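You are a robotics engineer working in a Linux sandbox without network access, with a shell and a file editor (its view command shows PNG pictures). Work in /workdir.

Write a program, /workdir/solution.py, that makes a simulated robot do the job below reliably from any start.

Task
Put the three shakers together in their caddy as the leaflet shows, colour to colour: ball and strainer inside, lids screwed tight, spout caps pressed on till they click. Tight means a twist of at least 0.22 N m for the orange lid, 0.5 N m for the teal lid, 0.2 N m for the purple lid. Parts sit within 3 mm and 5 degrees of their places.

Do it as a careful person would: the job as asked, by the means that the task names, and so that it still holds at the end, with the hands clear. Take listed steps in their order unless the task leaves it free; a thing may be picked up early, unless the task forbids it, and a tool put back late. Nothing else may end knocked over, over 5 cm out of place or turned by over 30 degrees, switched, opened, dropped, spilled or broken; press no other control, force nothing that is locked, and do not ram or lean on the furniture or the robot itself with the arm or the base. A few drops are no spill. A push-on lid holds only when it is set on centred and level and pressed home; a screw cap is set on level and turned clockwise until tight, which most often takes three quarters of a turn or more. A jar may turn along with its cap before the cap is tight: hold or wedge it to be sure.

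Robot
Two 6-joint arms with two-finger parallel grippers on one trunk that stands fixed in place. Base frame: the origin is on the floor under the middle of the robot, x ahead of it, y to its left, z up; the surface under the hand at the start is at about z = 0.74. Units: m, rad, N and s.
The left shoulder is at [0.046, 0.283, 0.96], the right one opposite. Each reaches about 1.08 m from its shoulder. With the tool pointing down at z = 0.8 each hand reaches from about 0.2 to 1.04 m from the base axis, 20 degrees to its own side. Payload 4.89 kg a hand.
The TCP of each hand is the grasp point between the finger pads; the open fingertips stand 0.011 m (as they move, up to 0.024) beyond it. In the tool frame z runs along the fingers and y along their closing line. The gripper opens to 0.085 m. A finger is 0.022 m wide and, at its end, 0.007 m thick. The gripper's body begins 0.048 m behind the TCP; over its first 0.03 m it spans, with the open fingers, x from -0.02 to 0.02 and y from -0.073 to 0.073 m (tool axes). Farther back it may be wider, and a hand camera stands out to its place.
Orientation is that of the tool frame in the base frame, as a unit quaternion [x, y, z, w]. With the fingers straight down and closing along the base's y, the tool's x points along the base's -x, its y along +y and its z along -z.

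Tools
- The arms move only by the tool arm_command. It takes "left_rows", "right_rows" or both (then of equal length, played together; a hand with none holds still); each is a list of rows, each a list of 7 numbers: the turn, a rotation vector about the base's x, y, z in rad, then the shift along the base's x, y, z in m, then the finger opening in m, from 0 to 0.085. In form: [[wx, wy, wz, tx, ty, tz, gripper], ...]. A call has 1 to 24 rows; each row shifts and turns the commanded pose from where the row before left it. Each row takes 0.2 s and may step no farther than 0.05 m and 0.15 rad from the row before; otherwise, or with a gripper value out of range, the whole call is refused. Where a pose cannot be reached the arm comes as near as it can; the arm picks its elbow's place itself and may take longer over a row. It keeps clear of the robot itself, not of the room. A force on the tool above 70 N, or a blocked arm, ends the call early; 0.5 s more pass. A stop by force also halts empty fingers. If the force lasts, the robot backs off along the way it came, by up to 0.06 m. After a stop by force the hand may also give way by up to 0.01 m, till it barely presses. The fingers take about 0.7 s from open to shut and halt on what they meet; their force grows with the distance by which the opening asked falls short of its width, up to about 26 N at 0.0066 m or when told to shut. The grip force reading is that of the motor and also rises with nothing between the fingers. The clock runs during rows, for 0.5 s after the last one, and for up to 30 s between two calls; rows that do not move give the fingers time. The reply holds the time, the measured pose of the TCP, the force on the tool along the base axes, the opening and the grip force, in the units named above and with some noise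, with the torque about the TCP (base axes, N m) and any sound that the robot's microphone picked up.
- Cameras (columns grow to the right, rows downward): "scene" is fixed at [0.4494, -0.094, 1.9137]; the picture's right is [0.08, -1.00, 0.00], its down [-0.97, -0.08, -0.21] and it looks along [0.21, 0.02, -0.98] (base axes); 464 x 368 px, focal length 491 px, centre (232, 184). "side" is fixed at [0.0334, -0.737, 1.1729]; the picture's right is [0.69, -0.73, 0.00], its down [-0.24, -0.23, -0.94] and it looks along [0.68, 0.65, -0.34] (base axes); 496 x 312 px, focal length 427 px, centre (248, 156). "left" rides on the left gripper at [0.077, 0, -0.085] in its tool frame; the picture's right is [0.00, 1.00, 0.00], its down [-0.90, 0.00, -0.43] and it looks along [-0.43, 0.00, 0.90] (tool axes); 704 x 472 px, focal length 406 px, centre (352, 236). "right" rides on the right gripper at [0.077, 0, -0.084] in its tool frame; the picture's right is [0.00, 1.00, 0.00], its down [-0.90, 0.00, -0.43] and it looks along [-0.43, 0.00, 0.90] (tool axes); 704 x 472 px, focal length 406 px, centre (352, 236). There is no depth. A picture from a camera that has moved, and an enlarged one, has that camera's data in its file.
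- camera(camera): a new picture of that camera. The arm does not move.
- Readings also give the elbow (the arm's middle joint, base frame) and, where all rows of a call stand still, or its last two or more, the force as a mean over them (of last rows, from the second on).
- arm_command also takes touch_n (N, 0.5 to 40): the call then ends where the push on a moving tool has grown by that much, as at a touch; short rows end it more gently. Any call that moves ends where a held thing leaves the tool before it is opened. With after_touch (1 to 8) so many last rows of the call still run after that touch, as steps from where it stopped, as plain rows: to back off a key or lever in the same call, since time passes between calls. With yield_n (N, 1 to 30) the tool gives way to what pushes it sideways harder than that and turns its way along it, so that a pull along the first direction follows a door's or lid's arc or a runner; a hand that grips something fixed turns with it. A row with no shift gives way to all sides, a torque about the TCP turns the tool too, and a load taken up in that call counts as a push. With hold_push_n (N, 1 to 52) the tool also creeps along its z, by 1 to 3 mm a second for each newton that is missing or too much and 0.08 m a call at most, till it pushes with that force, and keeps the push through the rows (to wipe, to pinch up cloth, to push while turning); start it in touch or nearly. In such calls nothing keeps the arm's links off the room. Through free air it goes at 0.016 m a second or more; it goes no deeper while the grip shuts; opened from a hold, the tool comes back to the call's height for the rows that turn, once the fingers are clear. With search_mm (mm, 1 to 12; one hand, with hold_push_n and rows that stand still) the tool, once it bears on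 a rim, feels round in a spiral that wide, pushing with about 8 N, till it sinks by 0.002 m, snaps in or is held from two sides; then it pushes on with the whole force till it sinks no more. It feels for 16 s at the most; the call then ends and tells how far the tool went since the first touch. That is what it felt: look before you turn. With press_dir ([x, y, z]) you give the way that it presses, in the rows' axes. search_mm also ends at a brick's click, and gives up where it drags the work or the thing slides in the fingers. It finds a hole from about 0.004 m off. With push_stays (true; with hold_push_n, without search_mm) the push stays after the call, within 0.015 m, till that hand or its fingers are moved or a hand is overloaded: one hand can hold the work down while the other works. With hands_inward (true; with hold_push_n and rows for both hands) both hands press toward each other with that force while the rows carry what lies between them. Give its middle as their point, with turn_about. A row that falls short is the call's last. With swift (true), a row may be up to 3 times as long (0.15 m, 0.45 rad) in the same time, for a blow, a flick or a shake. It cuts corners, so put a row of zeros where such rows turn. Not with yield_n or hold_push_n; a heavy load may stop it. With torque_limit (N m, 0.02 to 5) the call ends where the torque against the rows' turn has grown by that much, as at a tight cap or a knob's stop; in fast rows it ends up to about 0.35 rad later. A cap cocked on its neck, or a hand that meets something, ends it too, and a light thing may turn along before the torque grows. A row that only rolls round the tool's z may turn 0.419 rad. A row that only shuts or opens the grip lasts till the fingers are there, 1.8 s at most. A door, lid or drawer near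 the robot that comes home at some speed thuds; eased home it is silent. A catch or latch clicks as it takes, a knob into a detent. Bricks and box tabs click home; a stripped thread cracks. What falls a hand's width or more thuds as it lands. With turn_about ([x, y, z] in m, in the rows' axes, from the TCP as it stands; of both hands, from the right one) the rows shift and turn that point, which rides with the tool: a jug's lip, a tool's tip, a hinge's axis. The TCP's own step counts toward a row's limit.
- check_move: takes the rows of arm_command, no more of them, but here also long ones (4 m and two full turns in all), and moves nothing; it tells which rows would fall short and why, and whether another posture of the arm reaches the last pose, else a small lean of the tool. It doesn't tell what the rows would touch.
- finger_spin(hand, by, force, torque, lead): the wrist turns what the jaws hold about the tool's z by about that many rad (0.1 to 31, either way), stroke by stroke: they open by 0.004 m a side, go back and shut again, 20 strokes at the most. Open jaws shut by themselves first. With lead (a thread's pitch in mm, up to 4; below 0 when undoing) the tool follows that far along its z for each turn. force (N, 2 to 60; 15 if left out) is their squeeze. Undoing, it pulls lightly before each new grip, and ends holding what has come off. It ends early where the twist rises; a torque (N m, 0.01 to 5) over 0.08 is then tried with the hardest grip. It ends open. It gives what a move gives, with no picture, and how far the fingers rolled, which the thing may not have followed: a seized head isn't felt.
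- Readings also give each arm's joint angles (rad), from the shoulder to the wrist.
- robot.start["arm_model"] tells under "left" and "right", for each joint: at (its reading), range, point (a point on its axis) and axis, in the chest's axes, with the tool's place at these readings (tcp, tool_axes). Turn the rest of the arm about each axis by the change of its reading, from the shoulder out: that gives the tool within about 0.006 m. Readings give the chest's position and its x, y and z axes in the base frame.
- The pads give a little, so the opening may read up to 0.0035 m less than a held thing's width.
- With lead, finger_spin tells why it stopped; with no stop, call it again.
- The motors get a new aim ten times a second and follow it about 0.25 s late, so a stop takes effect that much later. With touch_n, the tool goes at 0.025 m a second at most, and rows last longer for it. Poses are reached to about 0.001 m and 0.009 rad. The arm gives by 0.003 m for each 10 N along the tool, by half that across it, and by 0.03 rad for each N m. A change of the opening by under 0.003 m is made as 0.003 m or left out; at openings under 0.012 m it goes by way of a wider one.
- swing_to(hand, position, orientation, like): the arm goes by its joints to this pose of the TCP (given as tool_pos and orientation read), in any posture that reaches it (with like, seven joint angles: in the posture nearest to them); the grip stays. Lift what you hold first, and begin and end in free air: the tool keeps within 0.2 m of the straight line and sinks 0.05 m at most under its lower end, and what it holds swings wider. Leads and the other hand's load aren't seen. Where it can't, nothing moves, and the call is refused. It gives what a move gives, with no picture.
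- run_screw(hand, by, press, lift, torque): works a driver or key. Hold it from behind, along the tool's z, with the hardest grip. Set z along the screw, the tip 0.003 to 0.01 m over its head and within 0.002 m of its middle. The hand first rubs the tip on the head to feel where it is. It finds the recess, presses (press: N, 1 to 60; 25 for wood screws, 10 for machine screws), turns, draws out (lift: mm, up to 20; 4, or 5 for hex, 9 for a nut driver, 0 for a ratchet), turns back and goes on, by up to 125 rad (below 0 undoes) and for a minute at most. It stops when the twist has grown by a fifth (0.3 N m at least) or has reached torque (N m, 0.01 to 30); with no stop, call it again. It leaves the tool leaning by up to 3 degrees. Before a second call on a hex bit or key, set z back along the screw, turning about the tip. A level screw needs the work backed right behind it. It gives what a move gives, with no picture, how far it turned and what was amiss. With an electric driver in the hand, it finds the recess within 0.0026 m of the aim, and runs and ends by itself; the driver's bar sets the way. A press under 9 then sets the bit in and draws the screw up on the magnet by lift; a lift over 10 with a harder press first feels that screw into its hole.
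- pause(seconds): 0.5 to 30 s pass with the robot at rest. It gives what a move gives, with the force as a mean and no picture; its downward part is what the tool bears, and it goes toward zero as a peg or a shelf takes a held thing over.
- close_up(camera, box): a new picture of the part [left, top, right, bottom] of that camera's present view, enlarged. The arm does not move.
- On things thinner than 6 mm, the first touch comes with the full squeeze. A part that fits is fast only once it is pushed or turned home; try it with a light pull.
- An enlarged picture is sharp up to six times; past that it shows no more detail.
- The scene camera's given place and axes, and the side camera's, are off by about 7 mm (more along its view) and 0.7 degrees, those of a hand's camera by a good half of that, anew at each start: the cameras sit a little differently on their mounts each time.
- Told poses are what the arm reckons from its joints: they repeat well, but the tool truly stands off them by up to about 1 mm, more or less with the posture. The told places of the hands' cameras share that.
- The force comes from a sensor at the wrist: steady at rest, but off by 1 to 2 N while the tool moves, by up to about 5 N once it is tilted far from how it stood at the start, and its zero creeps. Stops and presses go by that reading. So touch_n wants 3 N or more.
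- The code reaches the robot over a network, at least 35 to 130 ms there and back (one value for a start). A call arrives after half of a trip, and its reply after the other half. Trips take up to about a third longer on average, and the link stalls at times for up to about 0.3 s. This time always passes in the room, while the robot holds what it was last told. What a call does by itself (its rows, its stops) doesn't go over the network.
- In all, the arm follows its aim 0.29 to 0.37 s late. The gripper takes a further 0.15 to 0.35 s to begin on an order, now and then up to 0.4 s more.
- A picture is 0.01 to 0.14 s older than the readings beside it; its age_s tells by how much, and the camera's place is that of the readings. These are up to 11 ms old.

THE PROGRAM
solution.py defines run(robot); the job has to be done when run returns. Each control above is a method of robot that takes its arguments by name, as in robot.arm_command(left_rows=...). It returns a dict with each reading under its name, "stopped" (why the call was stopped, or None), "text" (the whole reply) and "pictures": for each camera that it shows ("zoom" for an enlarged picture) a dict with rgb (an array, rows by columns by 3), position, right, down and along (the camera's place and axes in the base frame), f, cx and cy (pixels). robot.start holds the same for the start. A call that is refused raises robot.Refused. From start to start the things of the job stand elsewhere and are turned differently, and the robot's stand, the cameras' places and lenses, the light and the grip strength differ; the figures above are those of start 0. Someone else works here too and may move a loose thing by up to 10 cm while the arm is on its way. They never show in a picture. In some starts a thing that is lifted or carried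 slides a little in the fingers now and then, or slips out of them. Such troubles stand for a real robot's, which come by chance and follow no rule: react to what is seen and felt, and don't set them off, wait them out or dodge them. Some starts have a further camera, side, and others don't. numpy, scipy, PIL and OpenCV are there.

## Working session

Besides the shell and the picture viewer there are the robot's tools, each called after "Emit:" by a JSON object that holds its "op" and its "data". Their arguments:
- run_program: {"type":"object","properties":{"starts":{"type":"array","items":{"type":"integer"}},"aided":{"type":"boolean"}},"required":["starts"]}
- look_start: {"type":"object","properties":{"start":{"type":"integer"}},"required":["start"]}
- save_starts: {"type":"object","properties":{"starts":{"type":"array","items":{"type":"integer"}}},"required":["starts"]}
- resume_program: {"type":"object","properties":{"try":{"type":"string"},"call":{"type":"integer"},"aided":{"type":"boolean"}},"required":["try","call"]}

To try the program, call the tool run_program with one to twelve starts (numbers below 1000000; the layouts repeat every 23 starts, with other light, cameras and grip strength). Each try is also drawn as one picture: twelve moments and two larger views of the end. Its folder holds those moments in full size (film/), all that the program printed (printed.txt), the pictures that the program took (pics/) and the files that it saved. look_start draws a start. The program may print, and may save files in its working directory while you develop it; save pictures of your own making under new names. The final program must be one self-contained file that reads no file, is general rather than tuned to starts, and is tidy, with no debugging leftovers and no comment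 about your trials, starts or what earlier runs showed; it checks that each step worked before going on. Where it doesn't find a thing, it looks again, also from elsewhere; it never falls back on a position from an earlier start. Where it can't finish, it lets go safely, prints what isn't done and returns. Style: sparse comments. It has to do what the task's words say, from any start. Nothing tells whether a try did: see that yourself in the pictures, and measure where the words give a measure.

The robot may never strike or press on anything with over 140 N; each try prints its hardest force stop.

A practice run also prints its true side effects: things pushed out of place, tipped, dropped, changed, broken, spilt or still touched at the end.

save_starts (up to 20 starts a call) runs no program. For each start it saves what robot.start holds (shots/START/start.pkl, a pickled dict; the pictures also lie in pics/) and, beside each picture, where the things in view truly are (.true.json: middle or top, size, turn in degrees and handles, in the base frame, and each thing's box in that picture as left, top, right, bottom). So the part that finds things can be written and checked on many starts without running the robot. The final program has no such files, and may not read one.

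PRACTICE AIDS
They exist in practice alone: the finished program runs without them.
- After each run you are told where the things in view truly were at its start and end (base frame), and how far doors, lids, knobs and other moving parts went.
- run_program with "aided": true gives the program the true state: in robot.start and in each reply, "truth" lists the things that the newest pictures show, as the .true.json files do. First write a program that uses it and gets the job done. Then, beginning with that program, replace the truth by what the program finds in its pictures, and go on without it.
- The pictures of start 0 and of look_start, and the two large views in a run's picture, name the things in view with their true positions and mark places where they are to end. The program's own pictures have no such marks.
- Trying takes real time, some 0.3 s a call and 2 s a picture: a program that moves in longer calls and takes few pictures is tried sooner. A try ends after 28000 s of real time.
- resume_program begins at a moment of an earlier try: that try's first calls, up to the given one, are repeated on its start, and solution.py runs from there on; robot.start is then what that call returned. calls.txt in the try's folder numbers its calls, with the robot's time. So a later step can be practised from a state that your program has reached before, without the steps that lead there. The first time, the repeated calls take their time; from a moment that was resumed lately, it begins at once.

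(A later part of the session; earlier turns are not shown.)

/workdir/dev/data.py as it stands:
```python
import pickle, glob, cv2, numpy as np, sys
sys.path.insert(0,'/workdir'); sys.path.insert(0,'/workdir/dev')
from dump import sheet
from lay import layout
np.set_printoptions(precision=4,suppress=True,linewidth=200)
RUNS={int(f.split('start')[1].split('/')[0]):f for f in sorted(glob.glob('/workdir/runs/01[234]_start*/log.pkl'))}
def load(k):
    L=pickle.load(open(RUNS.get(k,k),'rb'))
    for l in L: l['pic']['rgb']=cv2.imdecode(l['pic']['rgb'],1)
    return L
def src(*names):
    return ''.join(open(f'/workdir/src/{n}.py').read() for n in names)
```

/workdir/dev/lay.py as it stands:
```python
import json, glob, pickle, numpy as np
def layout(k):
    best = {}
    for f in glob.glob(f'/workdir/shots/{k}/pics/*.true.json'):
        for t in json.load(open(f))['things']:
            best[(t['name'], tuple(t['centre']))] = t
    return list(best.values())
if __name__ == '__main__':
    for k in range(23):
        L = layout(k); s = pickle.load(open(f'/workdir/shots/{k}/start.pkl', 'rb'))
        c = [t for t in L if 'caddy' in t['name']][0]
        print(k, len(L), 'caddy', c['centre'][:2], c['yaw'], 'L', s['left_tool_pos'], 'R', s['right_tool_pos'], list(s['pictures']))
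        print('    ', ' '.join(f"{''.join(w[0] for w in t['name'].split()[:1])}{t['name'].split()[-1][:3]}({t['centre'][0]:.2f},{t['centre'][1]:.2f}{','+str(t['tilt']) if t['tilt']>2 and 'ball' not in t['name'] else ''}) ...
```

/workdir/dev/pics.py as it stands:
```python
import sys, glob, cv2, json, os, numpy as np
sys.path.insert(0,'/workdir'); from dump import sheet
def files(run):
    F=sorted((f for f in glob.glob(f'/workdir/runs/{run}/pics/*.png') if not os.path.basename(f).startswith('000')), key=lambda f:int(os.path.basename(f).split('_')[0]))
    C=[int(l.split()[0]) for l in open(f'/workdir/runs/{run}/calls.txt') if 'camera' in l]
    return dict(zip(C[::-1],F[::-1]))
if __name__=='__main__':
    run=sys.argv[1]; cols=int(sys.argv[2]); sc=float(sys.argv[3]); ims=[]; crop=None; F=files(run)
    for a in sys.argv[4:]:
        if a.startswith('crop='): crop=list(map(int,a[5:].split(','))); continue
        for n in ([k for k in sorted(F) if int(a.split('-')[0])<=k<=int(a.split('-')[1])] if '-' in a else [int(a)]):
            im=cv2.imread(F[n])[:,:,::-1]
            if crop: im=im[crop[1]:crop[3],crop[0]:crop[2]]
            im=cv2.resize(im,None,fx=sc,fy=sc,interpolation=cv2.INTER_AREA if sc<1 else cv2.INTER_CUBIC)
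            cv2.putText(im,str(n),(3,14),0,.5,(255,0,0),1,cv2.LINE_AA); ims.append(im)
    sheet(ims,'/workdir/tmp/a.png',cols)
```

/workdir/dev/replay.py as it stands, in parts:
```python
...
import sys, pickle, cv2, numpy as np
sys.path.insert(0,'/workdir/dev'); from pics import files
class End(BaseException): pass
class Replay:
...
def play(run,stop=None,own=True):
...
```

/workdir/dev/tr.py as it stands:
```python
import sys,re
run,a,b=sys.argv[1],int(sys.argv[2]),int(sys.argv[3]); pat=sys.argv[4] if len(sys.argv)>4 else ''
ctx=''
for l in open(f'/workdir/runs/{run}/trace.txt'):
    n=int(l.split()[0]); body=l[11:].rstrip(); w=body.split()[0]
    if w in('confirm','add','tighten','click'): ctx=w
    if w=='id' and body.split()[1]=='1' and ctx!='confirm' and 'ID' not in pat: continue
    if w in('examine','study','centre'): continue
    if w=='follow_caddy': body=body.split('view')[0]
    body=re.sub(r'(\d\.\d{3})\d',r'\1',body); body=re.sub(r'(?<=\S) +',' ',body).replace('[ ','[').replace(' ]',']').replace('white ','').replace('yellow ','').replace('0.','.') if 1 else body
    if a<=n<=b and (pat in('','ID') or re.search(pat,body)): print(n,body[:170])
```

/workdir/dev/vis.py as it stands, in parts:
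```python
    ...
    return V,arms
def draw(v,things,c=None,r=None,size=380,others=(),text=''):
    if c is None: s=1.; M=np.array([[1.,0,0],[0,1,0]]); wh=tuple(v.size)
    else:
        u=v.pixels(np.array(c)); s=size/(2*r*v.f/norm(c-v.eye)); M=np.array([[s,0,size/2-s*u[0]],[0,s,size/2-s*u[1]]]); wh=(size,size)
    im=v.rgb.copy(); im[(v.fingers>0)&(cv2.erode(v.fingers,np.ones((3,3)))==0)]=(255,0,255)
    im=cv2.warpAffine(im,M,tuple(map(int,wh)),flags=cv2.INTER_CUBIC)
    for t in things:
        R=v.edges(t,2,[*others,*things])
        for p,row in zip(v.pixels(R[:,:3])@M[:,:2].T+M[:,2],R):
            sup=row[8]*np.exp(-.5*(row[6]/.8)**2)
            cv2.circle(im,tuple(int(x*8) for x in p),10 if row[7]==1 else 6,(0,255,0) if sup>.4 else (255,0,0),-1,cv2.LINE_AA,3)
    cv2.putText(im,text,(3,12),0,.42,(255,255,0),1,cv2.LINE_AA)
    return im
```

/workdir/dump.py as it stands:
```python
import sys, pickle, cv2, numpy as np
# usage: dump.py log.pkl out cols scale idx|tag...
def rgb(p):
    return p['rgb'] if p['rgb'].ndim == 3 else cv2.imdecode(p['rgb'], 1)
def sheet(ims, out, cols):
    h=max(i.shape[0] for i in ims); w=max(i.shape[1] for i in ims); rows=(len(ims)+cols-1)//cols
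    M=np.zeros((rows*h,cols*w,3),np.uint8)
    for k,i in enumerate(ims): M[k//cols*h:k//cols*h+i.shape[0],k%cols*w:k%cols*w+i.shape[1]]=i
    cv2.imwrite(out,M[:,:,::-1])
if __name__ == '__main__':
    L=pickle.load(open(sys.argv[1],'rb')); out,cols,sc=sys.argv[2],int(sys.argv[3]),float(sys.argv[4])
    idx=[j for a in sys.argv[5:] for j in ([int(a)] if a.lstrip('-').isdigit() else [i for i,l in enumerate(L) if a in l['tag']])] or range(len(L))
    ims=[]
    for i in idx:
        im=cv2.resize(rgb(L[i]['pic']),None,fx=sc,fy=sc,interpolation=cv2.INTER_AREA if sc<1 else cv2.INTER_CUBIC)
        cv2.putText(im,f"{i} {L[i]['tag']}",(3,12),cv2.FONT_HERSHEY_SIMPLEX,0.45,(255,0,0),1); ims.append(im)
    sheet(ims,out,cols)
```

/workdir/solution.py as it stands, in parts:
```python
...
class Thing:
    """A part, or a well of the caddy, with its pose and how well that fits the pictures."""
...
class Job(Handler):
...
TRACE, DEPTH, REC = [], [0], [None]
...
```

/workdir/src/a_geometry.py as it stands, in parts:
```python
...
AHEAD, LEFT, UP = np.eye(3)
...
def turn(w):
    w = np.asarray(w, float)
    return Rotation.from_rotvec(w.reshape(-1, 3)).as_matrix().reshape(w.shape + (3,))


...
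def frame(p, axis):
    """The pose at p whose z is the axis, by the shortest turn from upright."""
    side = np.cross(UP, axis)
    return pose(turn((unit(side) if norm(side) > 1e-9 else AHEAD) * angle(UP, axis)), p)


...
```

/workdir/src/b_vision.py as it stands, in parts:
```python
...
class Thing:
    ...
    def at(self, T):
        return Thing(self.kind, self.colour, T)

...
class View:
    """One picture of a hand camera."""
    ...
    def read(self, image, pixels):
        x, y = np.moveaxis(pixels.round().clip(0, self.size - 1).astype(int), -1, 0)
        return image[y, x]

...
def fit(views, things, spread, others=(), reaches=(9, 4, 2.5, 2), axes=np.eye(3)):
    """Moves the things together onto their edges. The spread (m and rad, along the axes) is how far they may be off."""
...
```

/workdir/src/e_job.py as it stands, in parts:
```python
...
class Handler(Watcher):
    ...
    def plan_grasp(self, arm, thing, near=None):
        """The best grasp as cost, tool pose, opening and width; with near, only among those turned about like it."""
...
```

```bash
cd /workdir; cat >> dev/replay.py <<'EOF'
def drawer(G):
    s=open('/workdir/dev/vis.py').read(); exec(s[s.index('def draw'):].replace('v.rgb.copy()','v.image.clip(0,255).astype(np.uint8)'),G); return G['draw']
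sys.path.insert(0,'/workdir'); from dump import sheet
EOF
cat > tmp/t.py <<'EOF'
import sys; sys.path.insert(0,'/workdir/dev')
from replay import *
import time; t=time.time()
job,G=play('015_start11',631); draw=drawer(G); print(time.time()-t)
f=G['frames']['aim']; v=f['view']
trial=[t.at(t.T) for t in job.caddy]
print(G['fit']([v],trial,(0.004, 0.004, 1e-4, 1e-4, 1e-4, 0.02),[f['thing'],*job.loose]))
for a,b in zip(job.caddy,trial): print(a,a.p,np.round(1000*(b.p-a.p),1), round(G['fit']([v],[b.at(b.T)],[1e-5]*6,[x for x in trial if x is not b],(2,)),2))
sheet([cv2.resize(draw(v,trial),None,fx=2,fy=2)],'/workdir/tmp/a.png',1)
EOF
python tmp/t.py
```

```text
the left arm stopped in row 11 (left hand): the held thing left the tool; the commanded pose is now the measured one
the orange cup is not seen well in the hand
the white strainer is not seen well in the hand
stop
111.63643383979797
0.43710548685577294
orange well [0.6974 0.0751 0.7687] [-1.6 -0.3 -0. ] 0.82
teal well [ 0.6969 -0.0197  0.7687] [-0.4 -0.3 -0. ] 0.59
purple well [ 0.6963 -0.1146  0.7687] [ 0.8 -0.3 -0. ] 0.19
orange cup [0.6977 0.0754 0.8087] [-1.6 -0.3 -0. ] 0.56
teal cup [ 0.6976 -0.0199  0.8087] [-0.4 -0.3 -0. ] 0.46
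purple cup [ 0.6938 -0.1156  0.8087] [ 0.8 -0.3 -0. ] 0.0
yellow ball [0.6978 0.0753 0.7727] [-1.6 -0.3 -0. ] 0.0
yellow ball [ 0.6978 -0.02    0.7727] [-0.4 -0.3 -0. ] 0.0
yellow ball [ 0.6961 -0.1155  0.7727] [ 0.8 -0.3 -0. ] 0.0
white strainer [0.6959 0.0748 0.8667] [-1.6 -0.3 -0. ] 0.0
white strainer [ 0.6978 -0.0202  0.8667] [-0.4 -0.3 -0. ] 0.0
white strainer [ 0.6941 -0.116   0.8667] [ 0.8 -0.3 -0. ] 0.0
orange lid [0.6967 0.0755 0.8742] [-1.6 -0.3 -0. ] 0.18
teal lid [ 0.6956 -0.0194  0.8747] [-0.4 -0.3 -0. ] 0.29
purple lid [ 0.6945 -0.1157  0.8746] [ 0.8 -0.3 -0. ] 0.27
```

View /workdir/tmp/a.png

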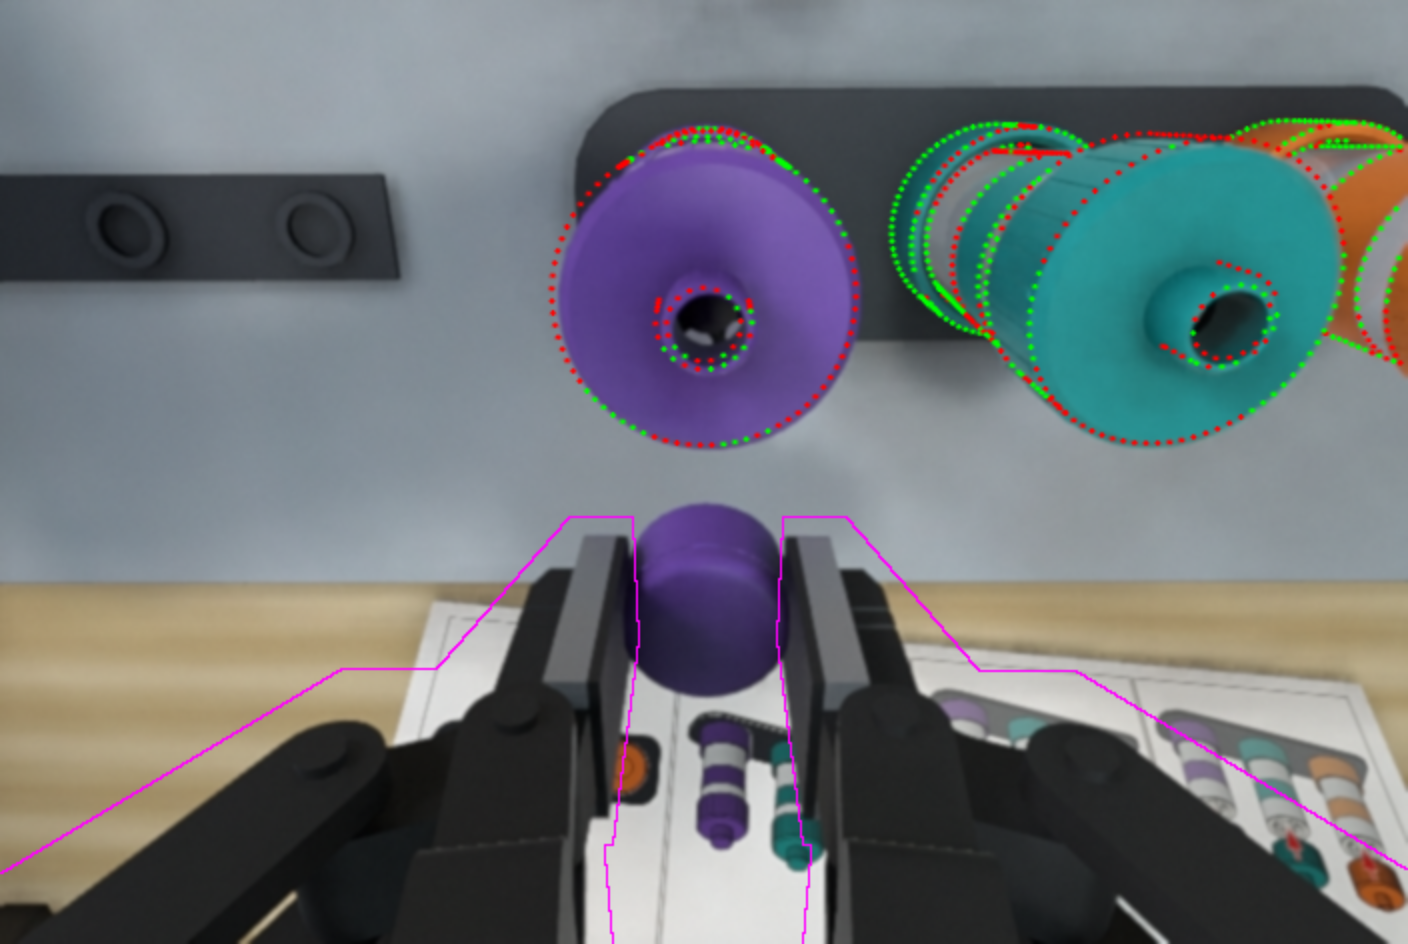

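```bash
cd /workdir; cat > dev/snap_code.py <<'EOF'

SNAPS = {}
def snapshot(job):
    t = lambda x: x and (x.kind, x.colour, x.T.copy(), x.share, x.failures)
    return dict(shakers={c: {k: t(x) if isinstance(x, Thing) else x for k, x in s.items()} for c, s in job.shakers.items()}, loose=[t(x) for x in job.loose],
                mat=job.mat, leaflet=job.leaflet, arms={a.name: (a.at.copy(), a.width, a.opening, a.mount.copy(), t(a.held)) for a in job.arms})
def restore(job, s, poses=True):
    def t(x):
        if not x: return x
        y = Thing(*x[:3]); y.share, y.failures = x[3:]; return y
    job.shakers = {c: {k: t(x) if isinstance(x, tuple) else x for k, x in d.items()} for c, d in s['shakers'].items()}
    job.loose, job.mat, job.leaflet = [t(x) for x in s['loose']], s['mat'], s['leaflet']
    for a in job.arms:
        at, width, a.opening, a.mount, held = s['arms'][a.name]; a.held = t(held)
        if poses: a.at, a.width = at, width
_photo = Job.photo
def photo(self, arm):
    SNAPS[len(REC[0].log)] = snapshot(self); return _photo(self, arm)
Job.photo = photo
EOF
cat > dev/mksnap.py <<'EOF'
import sys; sys.path.insert(0,'/workdir/dev')
from replay import *
run=sys.argv[1]
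G={'REPLAY':1}; exec(open(f'/workdir/runs/{run}/solution.py').read()+open('/workdir/dev/snap_code.py').read(),G)
try: G['run'](Replay(run,int(sys.argv[2]) if len(sys.argv)>2 else None))
except End as e: print(e)
pickle.dump(G['SNAPS'],open(f'/workdir/runs/{run}/snaps.pkl','wb'))
EOF
export OMP_NUM_THREADS=1 OPENBLAS_NUM_THREADS=1
(for a in "1 200" "21 150" "11 700" "9 800" "8 640" "5 620"; do set -- $a; python dev/mksnap.py 015_start$1 $2; done > tmp/snap1.log 2>&1 &) ; (for a in "6 890" "10 760" "7 400" "4 570" "0 900" "3 550"; do set -- $a; python dev/mksnap.py 015_start$1 $2; done > tmp/snap2.log 2>&1 &)
python dev/tr.py 015_start1 66 200 | head -60
```

```text
66    pick left <teal cup [.565 .554 .766] tilt 89.2 sh .77 err [.3 -2.7 .] ttilt 89>
70        id 2 <teal cup [.564 .554 .765] tilt 88.8 sh .77 err [-.1 -2.4 -.5] ttilt 89> lead 67
70        = <teal cup [.564 .554 .765] tilt 88.8 sh .77 err [-.1 -2.4 -.5] ttilt 89>
77      forget <teal cup [.565 .554 .765] tilt 88.9 sh .77 err [.3 -1.2 .3] ttilt 89>
79        -> <teal cup [.566 .554 .825] tilt 89.2 sh .63 err [1.4 -1.2 -.3] ttilt 89>
79    set_down left
82         STOP stopped in row 7 (left hand): the force on the tool changed by as much as was asked; the commanded pose now li
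84    -> True
84  add cup [orange, teal]
84    pick left <teal cup [.390 .133 .793] tilt .0 sh .00 err [-1.9 -2.1 -1.2] ttilt 0>
89        id 2 <teal cup [.392 .134 .794] tilt .1 sh .60 err [. -1.8 -.4] ttilt 0> lead 44
89        = <teal cup [.392 .134 .794] tilt .1 sh .60 err [. -1.8 -.4] ttilt 0>
95      forget <teal cup [.392 .134 .794] tilt .0 sh .60 err [1. -1.7 -.5] ttilt 1>
97        -> <teal cup [.391 .134 .854] tilt .8 sh .43 err [.6 -1.8 -.2] ttilt 1>
97    aim left teal
99        -> <teal cup [.673 .011 .876] tilt .5 sh .74 err [-.1 -.8 .2] ttilt 0>
99      follow_caddy 
99        -> True
99      -> True
99    lower left teal
101         STOP stopped in row 14 (left hand): the force on the tool changed by as much as was asked; the commanded pose now l
101      -> True
103    confirm left teal <teal cup [.001 -.001 .036] tilt 179.7 sh .00>
106      id 1 <teal cup [.645 .027 .809] tilt .1 sh .70 err [. -1.9 .1] ttilt 0> lead 34
106      -> True
106      = <teal cup [.645 .027 .809] tilt .0 sh .00 err [. -1.9 -.] ttilt 0>
106    -> True
106  add cup [orange]
106    pick left <orange cup [.436 .369 .765] tilt 88.6 sh .86 err [-.3 -2.4 -.2] ttilt 89>
110        id 2 <orange cup [.437 .370 .765] tilt 88.6 sh .73 err [.3 -1.9 -.8] ttilt 89> lead 63
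110        = <orange cup [.437 .370 .765] tilt 88.6 sh .73 err [.3 -1.9 -.8] ttilt 89>
116      forget <orange cup [.437 .370 .765] tilt 88.8 sh .73 err [.2 -.7 .4] ttilt 89>
117         STOP stopped in row 5 (left hand): the held thing left the tool; the commanded pose is now the measured one
117      !!! the left arm stopped in row 5 (left hand): the held thing left the tool; the commanded pose is now the measured one
118  add cup [orange]
121    pick left <orange cup [.441 .371 .765] tilt 88.6 sh .83 err [. -2.6 -.2] ttilt 89>
125        id 2 <orange cup [.441 .371 .765] tilt 88.6 sh .78 err [.6 -2.4 -.8] ttilt 89> lead 73
125        = <orange cup [.441 .371 .765] tilt 88.6 sh .78 err [.6 -2.4 -.8] ttilt 89>
131      forget <orange cup [.441 .371 .765] tilt 88.7 sh .78 err [.6 -1.3 -.6] ttilt 89>
133        -> <orange cup [.440 .371 .826] tilt 89.1 sh .42 err [-.1 -1.9 .2] ttilt 89>
133    set_down left
136         STOP stopped in row 8 (left hand): the force on the tool changed by as much as was asked; the commanded pose now li
138    -> True
138  add cup [orange]
138    pick left <orange cup [.451 .449 .766] tilt 9.0 sh .00 err [-. -11.8 .6] ttilt 89>
143        id 2 <orange cup [.451 .459 .765] tilt 88.5 sh .75 err [.2 -1.8 -.7] ttilt 89> lead 66
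143        = <orange cup [.451 .459 .765] tilt 88.5 sh .75 err [.2 -1.8 -.7] ttilt 89>
149      forget <orange cup [.451 .459 .765] tilt 88.6 sh .75 err [.3 -1.8 -.5] ttilt 89>
151        -> <orange cup [.450 .458 .825] tilt 89.3 sh .45 err [-.3 -2.2 .7] ttilt 89>
151    set_down left
154         STOP stopped in row 7 (left hand): the force on the tool changed by as much as was asked; the commanded pose now li
156    -> True
156  add cup [orange]
156    pick left <orange cup [.450 .449 .765] tilt 89.8 sh .00 err [.5 -1.8 -.1] ttilt 89>
161        id 2 <orange cup [.451 .449 .765] tilt 89.0 sh .79 err [1.1 -1.9 -1.] ttilt 89> lead 72
161        = <orange cup [.451 .449 .765] tilt 89.0 sh .79 err [1.1 -1.9 -1.] ttilt 89>
167      forget <orange cup [.451 .449 .765] tilt 89.1 sh .79 err [. -1. -1.] ttilt 89>
169        -> <orange cup [.450 .448 .826] tilt 89.3 sh .43 err [.5 -1.7 .4] ttilt 89>
169    set_down left
172         STOP stopped in row 7 (left hand): the force on the tool changed by as much as was asked; the commanded pose now li
```

```bash
cd /workdir; python dev/tr.py 015_start1 0 66 | grep -v "^28 " | head -40; python dev/pics.py 015_start1 4 0.5 30-66 | head; 
```

```text
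0  survey
0    locate_caddy right
3      -> view
32        id 2 <purple cup [.490 .101 .794] tilt .2 sh .74 err [-.1 -1.4 -.4] ttilt 0> lead 83
32        = <purple cup [.490 .101 .794] tilt .2 sh .74 err [-.1 -1.4 -.4] ttilt 0>
38      forget <purple cup [.490 .101 .794] tilt .0 sh .74 err [.7 -.4 -.4] ttilt 0>
40        -> <purple cup [.489 .100 .855] tilt .4 sh .69 err [-.8 -1.2 .2] ttilt 0>
40    aim left purple
42        -> <purple cup [.679 -.067 .868] tilt .6 sh .73 err [-.1 -1.4 -.1] ttilt 1>
42      follow_caddy 
42        -> True
42      -> True
42    lower left purple
44         STOP stopped in row 14 (left hand): the force on the tool changed by as much as was asked; the commanded pose now l
44      -> True
46    confirm left purple <purple cup [.001 -.001 .042] tilt 179.6 sh .00>
49      id 1 <purple cup [.644 -.067 .808] tilt .1 sh .72 err [-.3 -1.7 -.1] ttilt 0> lead 37
49      -> True
49      = <purple cup [.644 -.067 .809] tilt .0 sh .00 err [-.3 -1.7 -.] ttilt 0>
49    -> True
49  add cup [orange, teal]
49    pick left <teal cup [.544 .509 .795] tilt 1.8 sh .69 err [.8 -2.7 .8] ttilt 0>
53        id 2 <teal cup [.545 .510 .794] tilt .4 sh .63 err [1.2 -1.8 -.6] ttilt 0> lead 53
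53        = <teal cup [.545 .510 .794] tilt .4 sh .63 err [1.2 -1.8 -.6] ttilt 0>
59      forget <teal cup [.544 .510 .794] tilt .0 sh .63 err [.8 .1 -.5] ttilt 0>
61        -> <teal cup [.544 .508 .854] tilt .4 sh .73 err [.3 -2.1 -.4] ttilt 0>
61    aim left teal
62         STOP stopped in row 6 (left hand): the held thing left the tool; the commanded pose is now the measured one
62         HEARD : thud stopped in row 6 (left hand): the held thin
62      !!! the left arm stopped in row 6 (left hand): the held thing left the tool; the commanded pose is now the measured one
63  add cup [orange, teal]
66    pick left <teal cup [.565 .554 .766] tilt 89.2 sh .77 err [.3 -2.7 .] ttilt 89>
```

View /workdir/runs/015_start1/film.png

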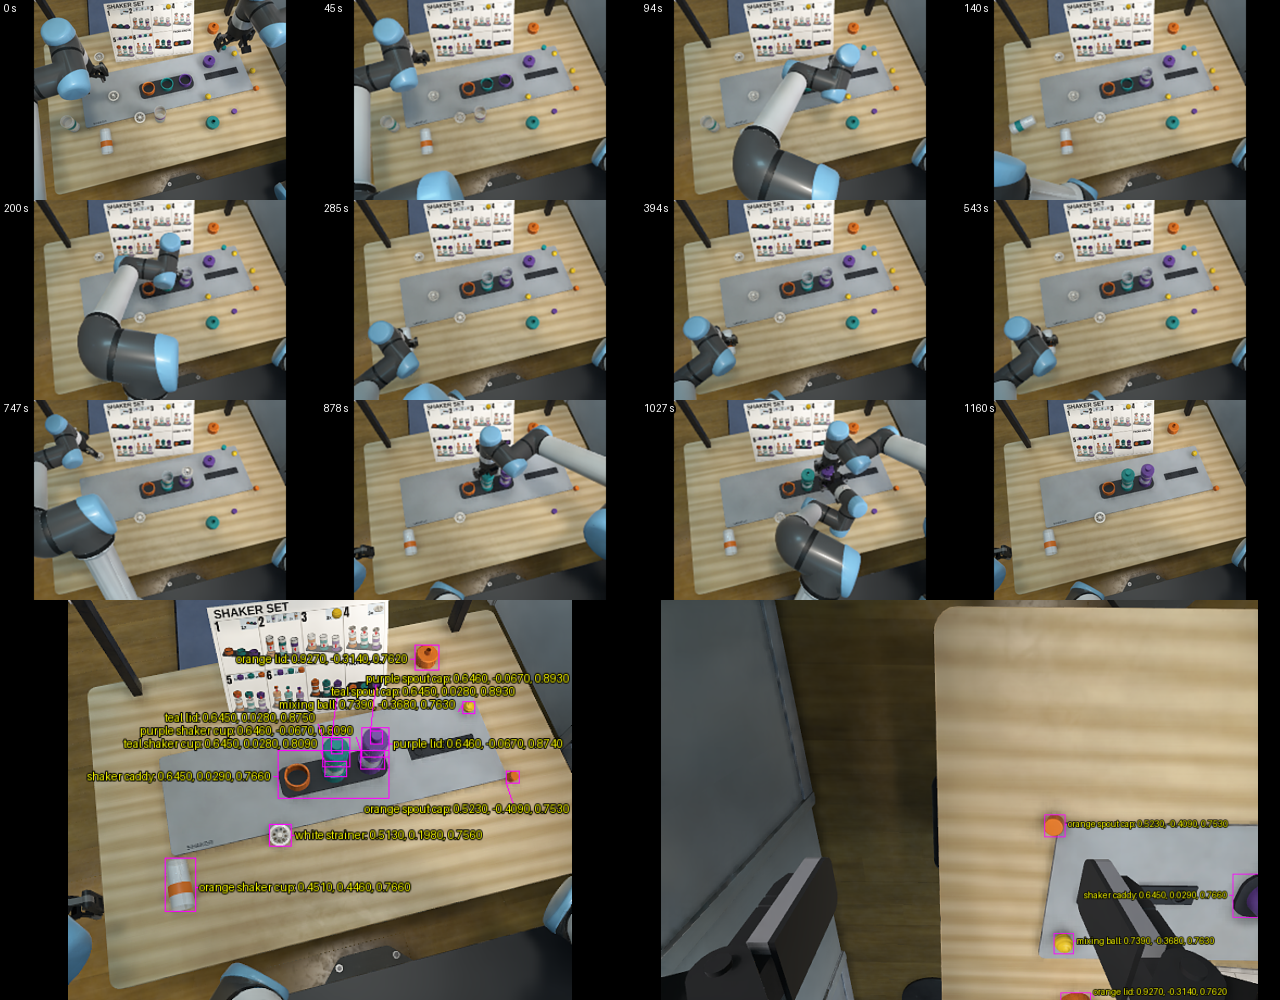

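```bash
cd /workdir; cat > dev/state.py <<'EOF'
import sys, time; sys.path.insert(0,'/workdir/dev')
from replay import *
from data import src
np.set_printoptions(precision=4,suppress=True,linewidth=200)
exec(src('a_geometry','b_vision','c_motion','d_watch','e_job'))
exec(open('/workdir/dev/snap_code.py').read().split('_photo =')[0]); draw=drawer(globals())
_cache={}
def state(run,n):
    """job as it was just before picture call n, and that view"""
    if run not in _cache: _cache[run]=Replay(run),pickle.load(open(f'/workdir/runs/{run}/snaps.pkl','rb'))
    r,S=_cache[run]; job=Job(r); restore(job,S[n]); return job,pic(run,n,job)
def pic(run,n,job):
    r,S=_cache[run]; c=r.log[n][1]['camera']; arm=getattr(job,c); arm.at,arm.width=S[n]['arms'][c][:2]
    v=View(dict(r.log[n][2]['pictures'][c],rgb=cv2.imread(r.F[n])[:,:,::-1].copy()),arm); v.truth=r.log[n][2].get('truth'); return v
def shots(run):
    return sorted(pickle.load(open(f'/workdir/runs/{run}/snaps.pkl','rb')))
def out(ims,cols): sheet(ims,'/workdir/tmp/a.png',cols)
EOF
cat > tmp/t.py <<'EOF'
import sys; sys.path.insert(0,'/workdir/dev')
from state import *
job,v=state('015_start1',143); job.loose=[]
for y in (.45,.2):
  for x in (.38,.45,.52,.6,.7):
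    row=[]
    for a in range(0,360,45):
        ax=turn(np.radians(a)*UP)@AHEAD; t=Thing('cup','orange',frame([x,y+.05*(x>.55),.766+.008*(x>.55)],ax)); t0=time.time()
        c,T,o,w=job.plan_grasp(job.left,t)
        if T is None: row.append('   none   '); continue
        l=T[:3,:3].T@ax; row.append(f'{c:4.1f}/{np.degrees(np.arctan2(-l[0],-l[2])):4.0f} ')
    print(x,y,*row,round(time.time()-t0,1))
EOF
python tmp/t.py
```

```text
Traceback (most recent call last):
  File "/workdir/tmp/t.py", line 3, in <module>
    job,v=state('015_start1',143); job.loose=[]
          ~~~~~^^^^^^^^^^^^^^^^^^
  File "/workdir/dev/state.py", line 10, in state
    if run not in _cache: _cache[run]=Replay(run),pickle.load(open(f'/workdir/runs/{run}/snaps.pkl','rb'))
                                                              ~~~~^^^^^^^^^^^^^^^^^^^^^^^^^^^^^^^^^^^^^^^
FileNotFoundError: [Errno 2] No such file or directory: '/workdir/runs/015_start1/snaps.pkl'
```

```bash
cd /workdir; sleep 30; cat tmp/snap1.log | cut -c1-100 | tail -5; ls runs/*/snaps.pkl; python tmp/t.py
```

```text
the left arm stopped in row 6 (left hand): the held thing left the tool; the commanded pose is now t
the left arm stopped in row 5 (left hand): the held thing left the tool; the commanded pose is now t
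stop
runs/015_start1/snaps.pkl
0.38 0.45  4.1/  30   4.2/  30   4.3/  30   4.9/  30   7.3/-105   5.5/ -50   4.4/ -40   4.2/  30  0.0
0.45 0.45  4.1/  30   4.2/  30   4.3/  30   4.5/ -40   7.2/ -90   4.6/  30   4.4/ -40   4.2/  30  0.1
0.52 0.45  4.1/  30   4.2/  30   4.3/  30   4.3/ -40   7.2/ -90   4.3/ -40   4.4/  40   4.2/  30  0.0
0.6 0.45  4.2/  40   4.1/  30   4.3/  30   4.3/ -40   4.2/ -40   4.3/ -40   4.4/ -40   4.2/  30  0.0
0.7 0.45  5.4/ -50   4.3/  40   4.3/  30   4.3/ -40   4.2/ -40   4.3/ -40   4.4/ -40   4.3/  40  0.0
0.38 0.2  4.1/  30   4.3/  30   4.3/ -40   7.3/ -90   4.7/ -40   4.4/ -40   4.2/  30   4.1/  30  0.0
0.45 0.2  4.1/  30   4.2/  30   4.3/ -40   5.3/ -50   4.4/ -40   4.4/ -40   4.2/  30   4.6/  40  0.1
0.52 0.2  4.9/  40   4.2/  30   4.4/  30   4.5/ -40   4.3/ -40   4.4/ -40   4.2/  30   7.3/  90  0.2
0.6 0.2  4.2/  40   4.2/  30   4.3/  30   4.3/ -40   4.2/ -40   4.4/ -40   4.8/  40   4.4/  40  0.1
0.7 0.2  6.2/ -50   4.2/  30   4.3/  30   4.3/ -40   4.2/ -40   4.5/ -50   4.6/  40   4.8/ -50  0.2
```

```bash
cd /workdir; for s in 6 7 8 9 10 11 5; do echo "== $s"; python dev/tr.py 015_start$s 0 2000 '!!!.*(seen well|should be)' | awk '{printf "%s:%s_%s ", $1,$4,$5}'; echo; done; python dev/tr.py 015_start7 0 2000 | grep -B7 -A22 'seen well' | cut -c1-150
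```

```text
== 6
195:strainer_is 434:purple_lid 801:teal_cap 
== 7
210:strainer_is 
== 8
210:strainer_is 430:purple_lid 503:teal_lid 
== 9
209:strainer_is 253:strainer_is 274:strainer_is 440:orange_lid 494:teal_lid 709:orange_cap 910:teal_cap 
== 10
82:orange_cup 229:strainer_is 
== 11
200:orange_cup 350:strainer_is 
== 5
94:orange_cup 
198      = <strainer [.580 -.125 .867] tilt .0 sh .00 err [-1.4 -1.6 .3] ttilt 0>
198    -> True
198  add strainer [orange]
198    pick left <strainer [.451 .135 .756] tilt 16.5 sh .94 err [.3 -.7 -.4] ttilt 17>
202        id 2 <strainer [.451 .134 .756] tilt 16.9 sh .89 err [.5 -1.1 -.5] ttilt 17> lead 134
202        = <strainer [.451 .134 .756] tilt 16.9 sh .89 err [.5 -1.1 -.5] ttilt 17>
208      forget <strainer [.451 .135 .756] tilt 17.1 sh .89 err [.5 -1. -.4] ttilt 17>
210        !!! the strainer is not seen well in the hand
211  set_down left
214       STOP stopped in row 8 (left hand): the force on the tool changed by as much as was asked; the commanded pose now li
216  add strainer [orange]
216    pick left <strainer [.526 .153 .758] tilt .0 sh .00 err [.3 .2 -.2] ttilt 0>
221        id 2 <strainer [.525 .152 .759] tilt .7 sh .79 err [-.5 -.6 .3] ttilt 0> lead 105
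221        = <strainer [.525 .152 .759] tilt .7 sh .79 err [-.5 -.6 .3] ttilt 0>
227      forget <strainer [.525 .152 .759] tilt .0 sh .79 err [.8 .3 .2] ttilt 0>
229        -> <strainer [.524 .151 .819] tilt 1.1 sh .57 err [.3 -.4 .4] ttilt 0>
229    aim left orange
231        -> <strainer [.617 -.031 .904] tilt .8 sh .59 err [-.2 -.8 .4] ttilt 1>
231      follow_caddy 
231        -> True
231      -> True
231    lower left orange
233         STOP stopped in row 7 (left hand): the force on the tool changed by as much as was asked; the commanded pose now li
233      -> True
235    confirm left orange <strainer [.001 -.000 .026] tilt 179.2 sh .00>
238      id 1 <strainer [.582 -.031 .867] tilt .6 sh .72 err [.3 -.8 .3] ttilt 0> lead 41
238      -> True
238      = <strainer [.582 -.031 .867] tilt .0 sh .00 err [.3 -.8 .3] ttilt 0>
238    -> True
238  add lid [orange, teal, purple]
```

```bash
cd /workdir; sleep 420; ls runs/*/snaps.pkl; cat > tmp/t.py <<'EOF'
import sys; sys.path.insert(0,'/workdir/dev')
from state import *
import os
ims=[]
for s,n in ((7,210),(7,229),(8,210),(9,209),(9,253),(9,274),(6,195),(10,229),(11,350),(10,82),(11,200),(5,94),(1,97),(1,133),(6,801),(9,709)):
    if not os.path.exists(f'/workdir/runs/015_start{s}/snaps.pkl'): continue
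    job,v=state(f'015_start{s}',n); arm=v.arm
    thing = arm.held.at(arm.at @ arm.held.T); sh=[]; first=thing
    for reaches in ((7, 4, 2.5, 2), (30, 16, 8, 4, 2.5, 2)):
        trial = thing.at(thing.T); fit([v], [trial], (0.003, 0.0007, 0.003, 0.02, 0.1, 0.02), (), reaches, arm.at[:3, :3]); sh.append(round(trial.share,2))
        thing = max(thing, trial, key=lambda one: one.share)
    print(s,n,thing,sh,(np.linalg.inv(arm.at)@thing.T)[:3,3],round(arm.width,4))
    ims.append(draw(v,[thing],thing.p,thing.shape.half+thing.shape.radius*.9,380,text=f'{s} {n} {sh}'))
out(ims,4)
EOF
python tmp/t.py
```

```text
runs/015_start1/snaps.pkl
runs/015_start10/snaps.pkl
runs/015_start11/snaps.pkl
runs/015_start21/snaps.pkl
runs/015_start4/snaps.pkl
runs/015_start6/snaps.pkl
runs/015_start7/snaps.pkl
runs/015_start8/snaps.pkl
runs/015_start9/snaps.pkl
7 210 white strainer [np.float64(0.32), np.float64(0.23)] [ 0.0005 -0.0005  0.0248] 0.013
7 229 white strainer [np.float64(0.57), np.float64(0.57)] [ 0.0016 -0.0002  0.0267] 0.013
8 210 white strainer [np.float64(0.27), np.float64(0.21)] [0.0002 0.0001 0.0243] 0.0128
9 209 white strainer [np.float64(0.38), np.float64(0.24)] [0.0004 0.0007 0.0252] 0.0128
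9 253 white strainer [np.float64(0.38), np.float64(0.25)] [0.0006 0.0007 0.0251] 0.0128
9 274 white strainer [np.float64(0.36), np.float64(0.36)] [0.0003 0.0006 0.0262] 0.0128
6 195 white strainer [np.float64(0.31), np.float64(0.32)] [-0.0001  0.0013  0.0251] 0.0129
10 229 white strainer [np.float64(0.39), np.float64(0.39)] [0.0007 0.0001 0.0233] 0.0127
11 350 white strainer [np.float64(0.36), np.float64(0.25)] [0.0005 0.0013 0.0256] 0.0128
10 82 orange cup [np.float64(0.33), np.float64(0.33)] [-0.0243 -0.0002  0.0373] 0.0524
11 200 orange cup [np.float64(0.29), np.float64(0.32)] [-0.0245  0.      0.0369] 0.0517
1 97 teal cup [np.float64(0.43), np.float64(0.43)] [ 0.0003 -0.0003  0.0434] 0.0514
1 133 orange cup [np.float64(0.39), np.float64(0.42)] [-0.0338 -0.0003  0.0077] 0.0528
6 801 teal cap [np.float64(0.04), np.float64(0.39)] [ 0.004  -0.0004  0.0246] 0.0252
9 709 orange cap [np.float64(0.02), np.float64(0.02)] [-0.001  -0.0006  0.0227] 0.0236
```

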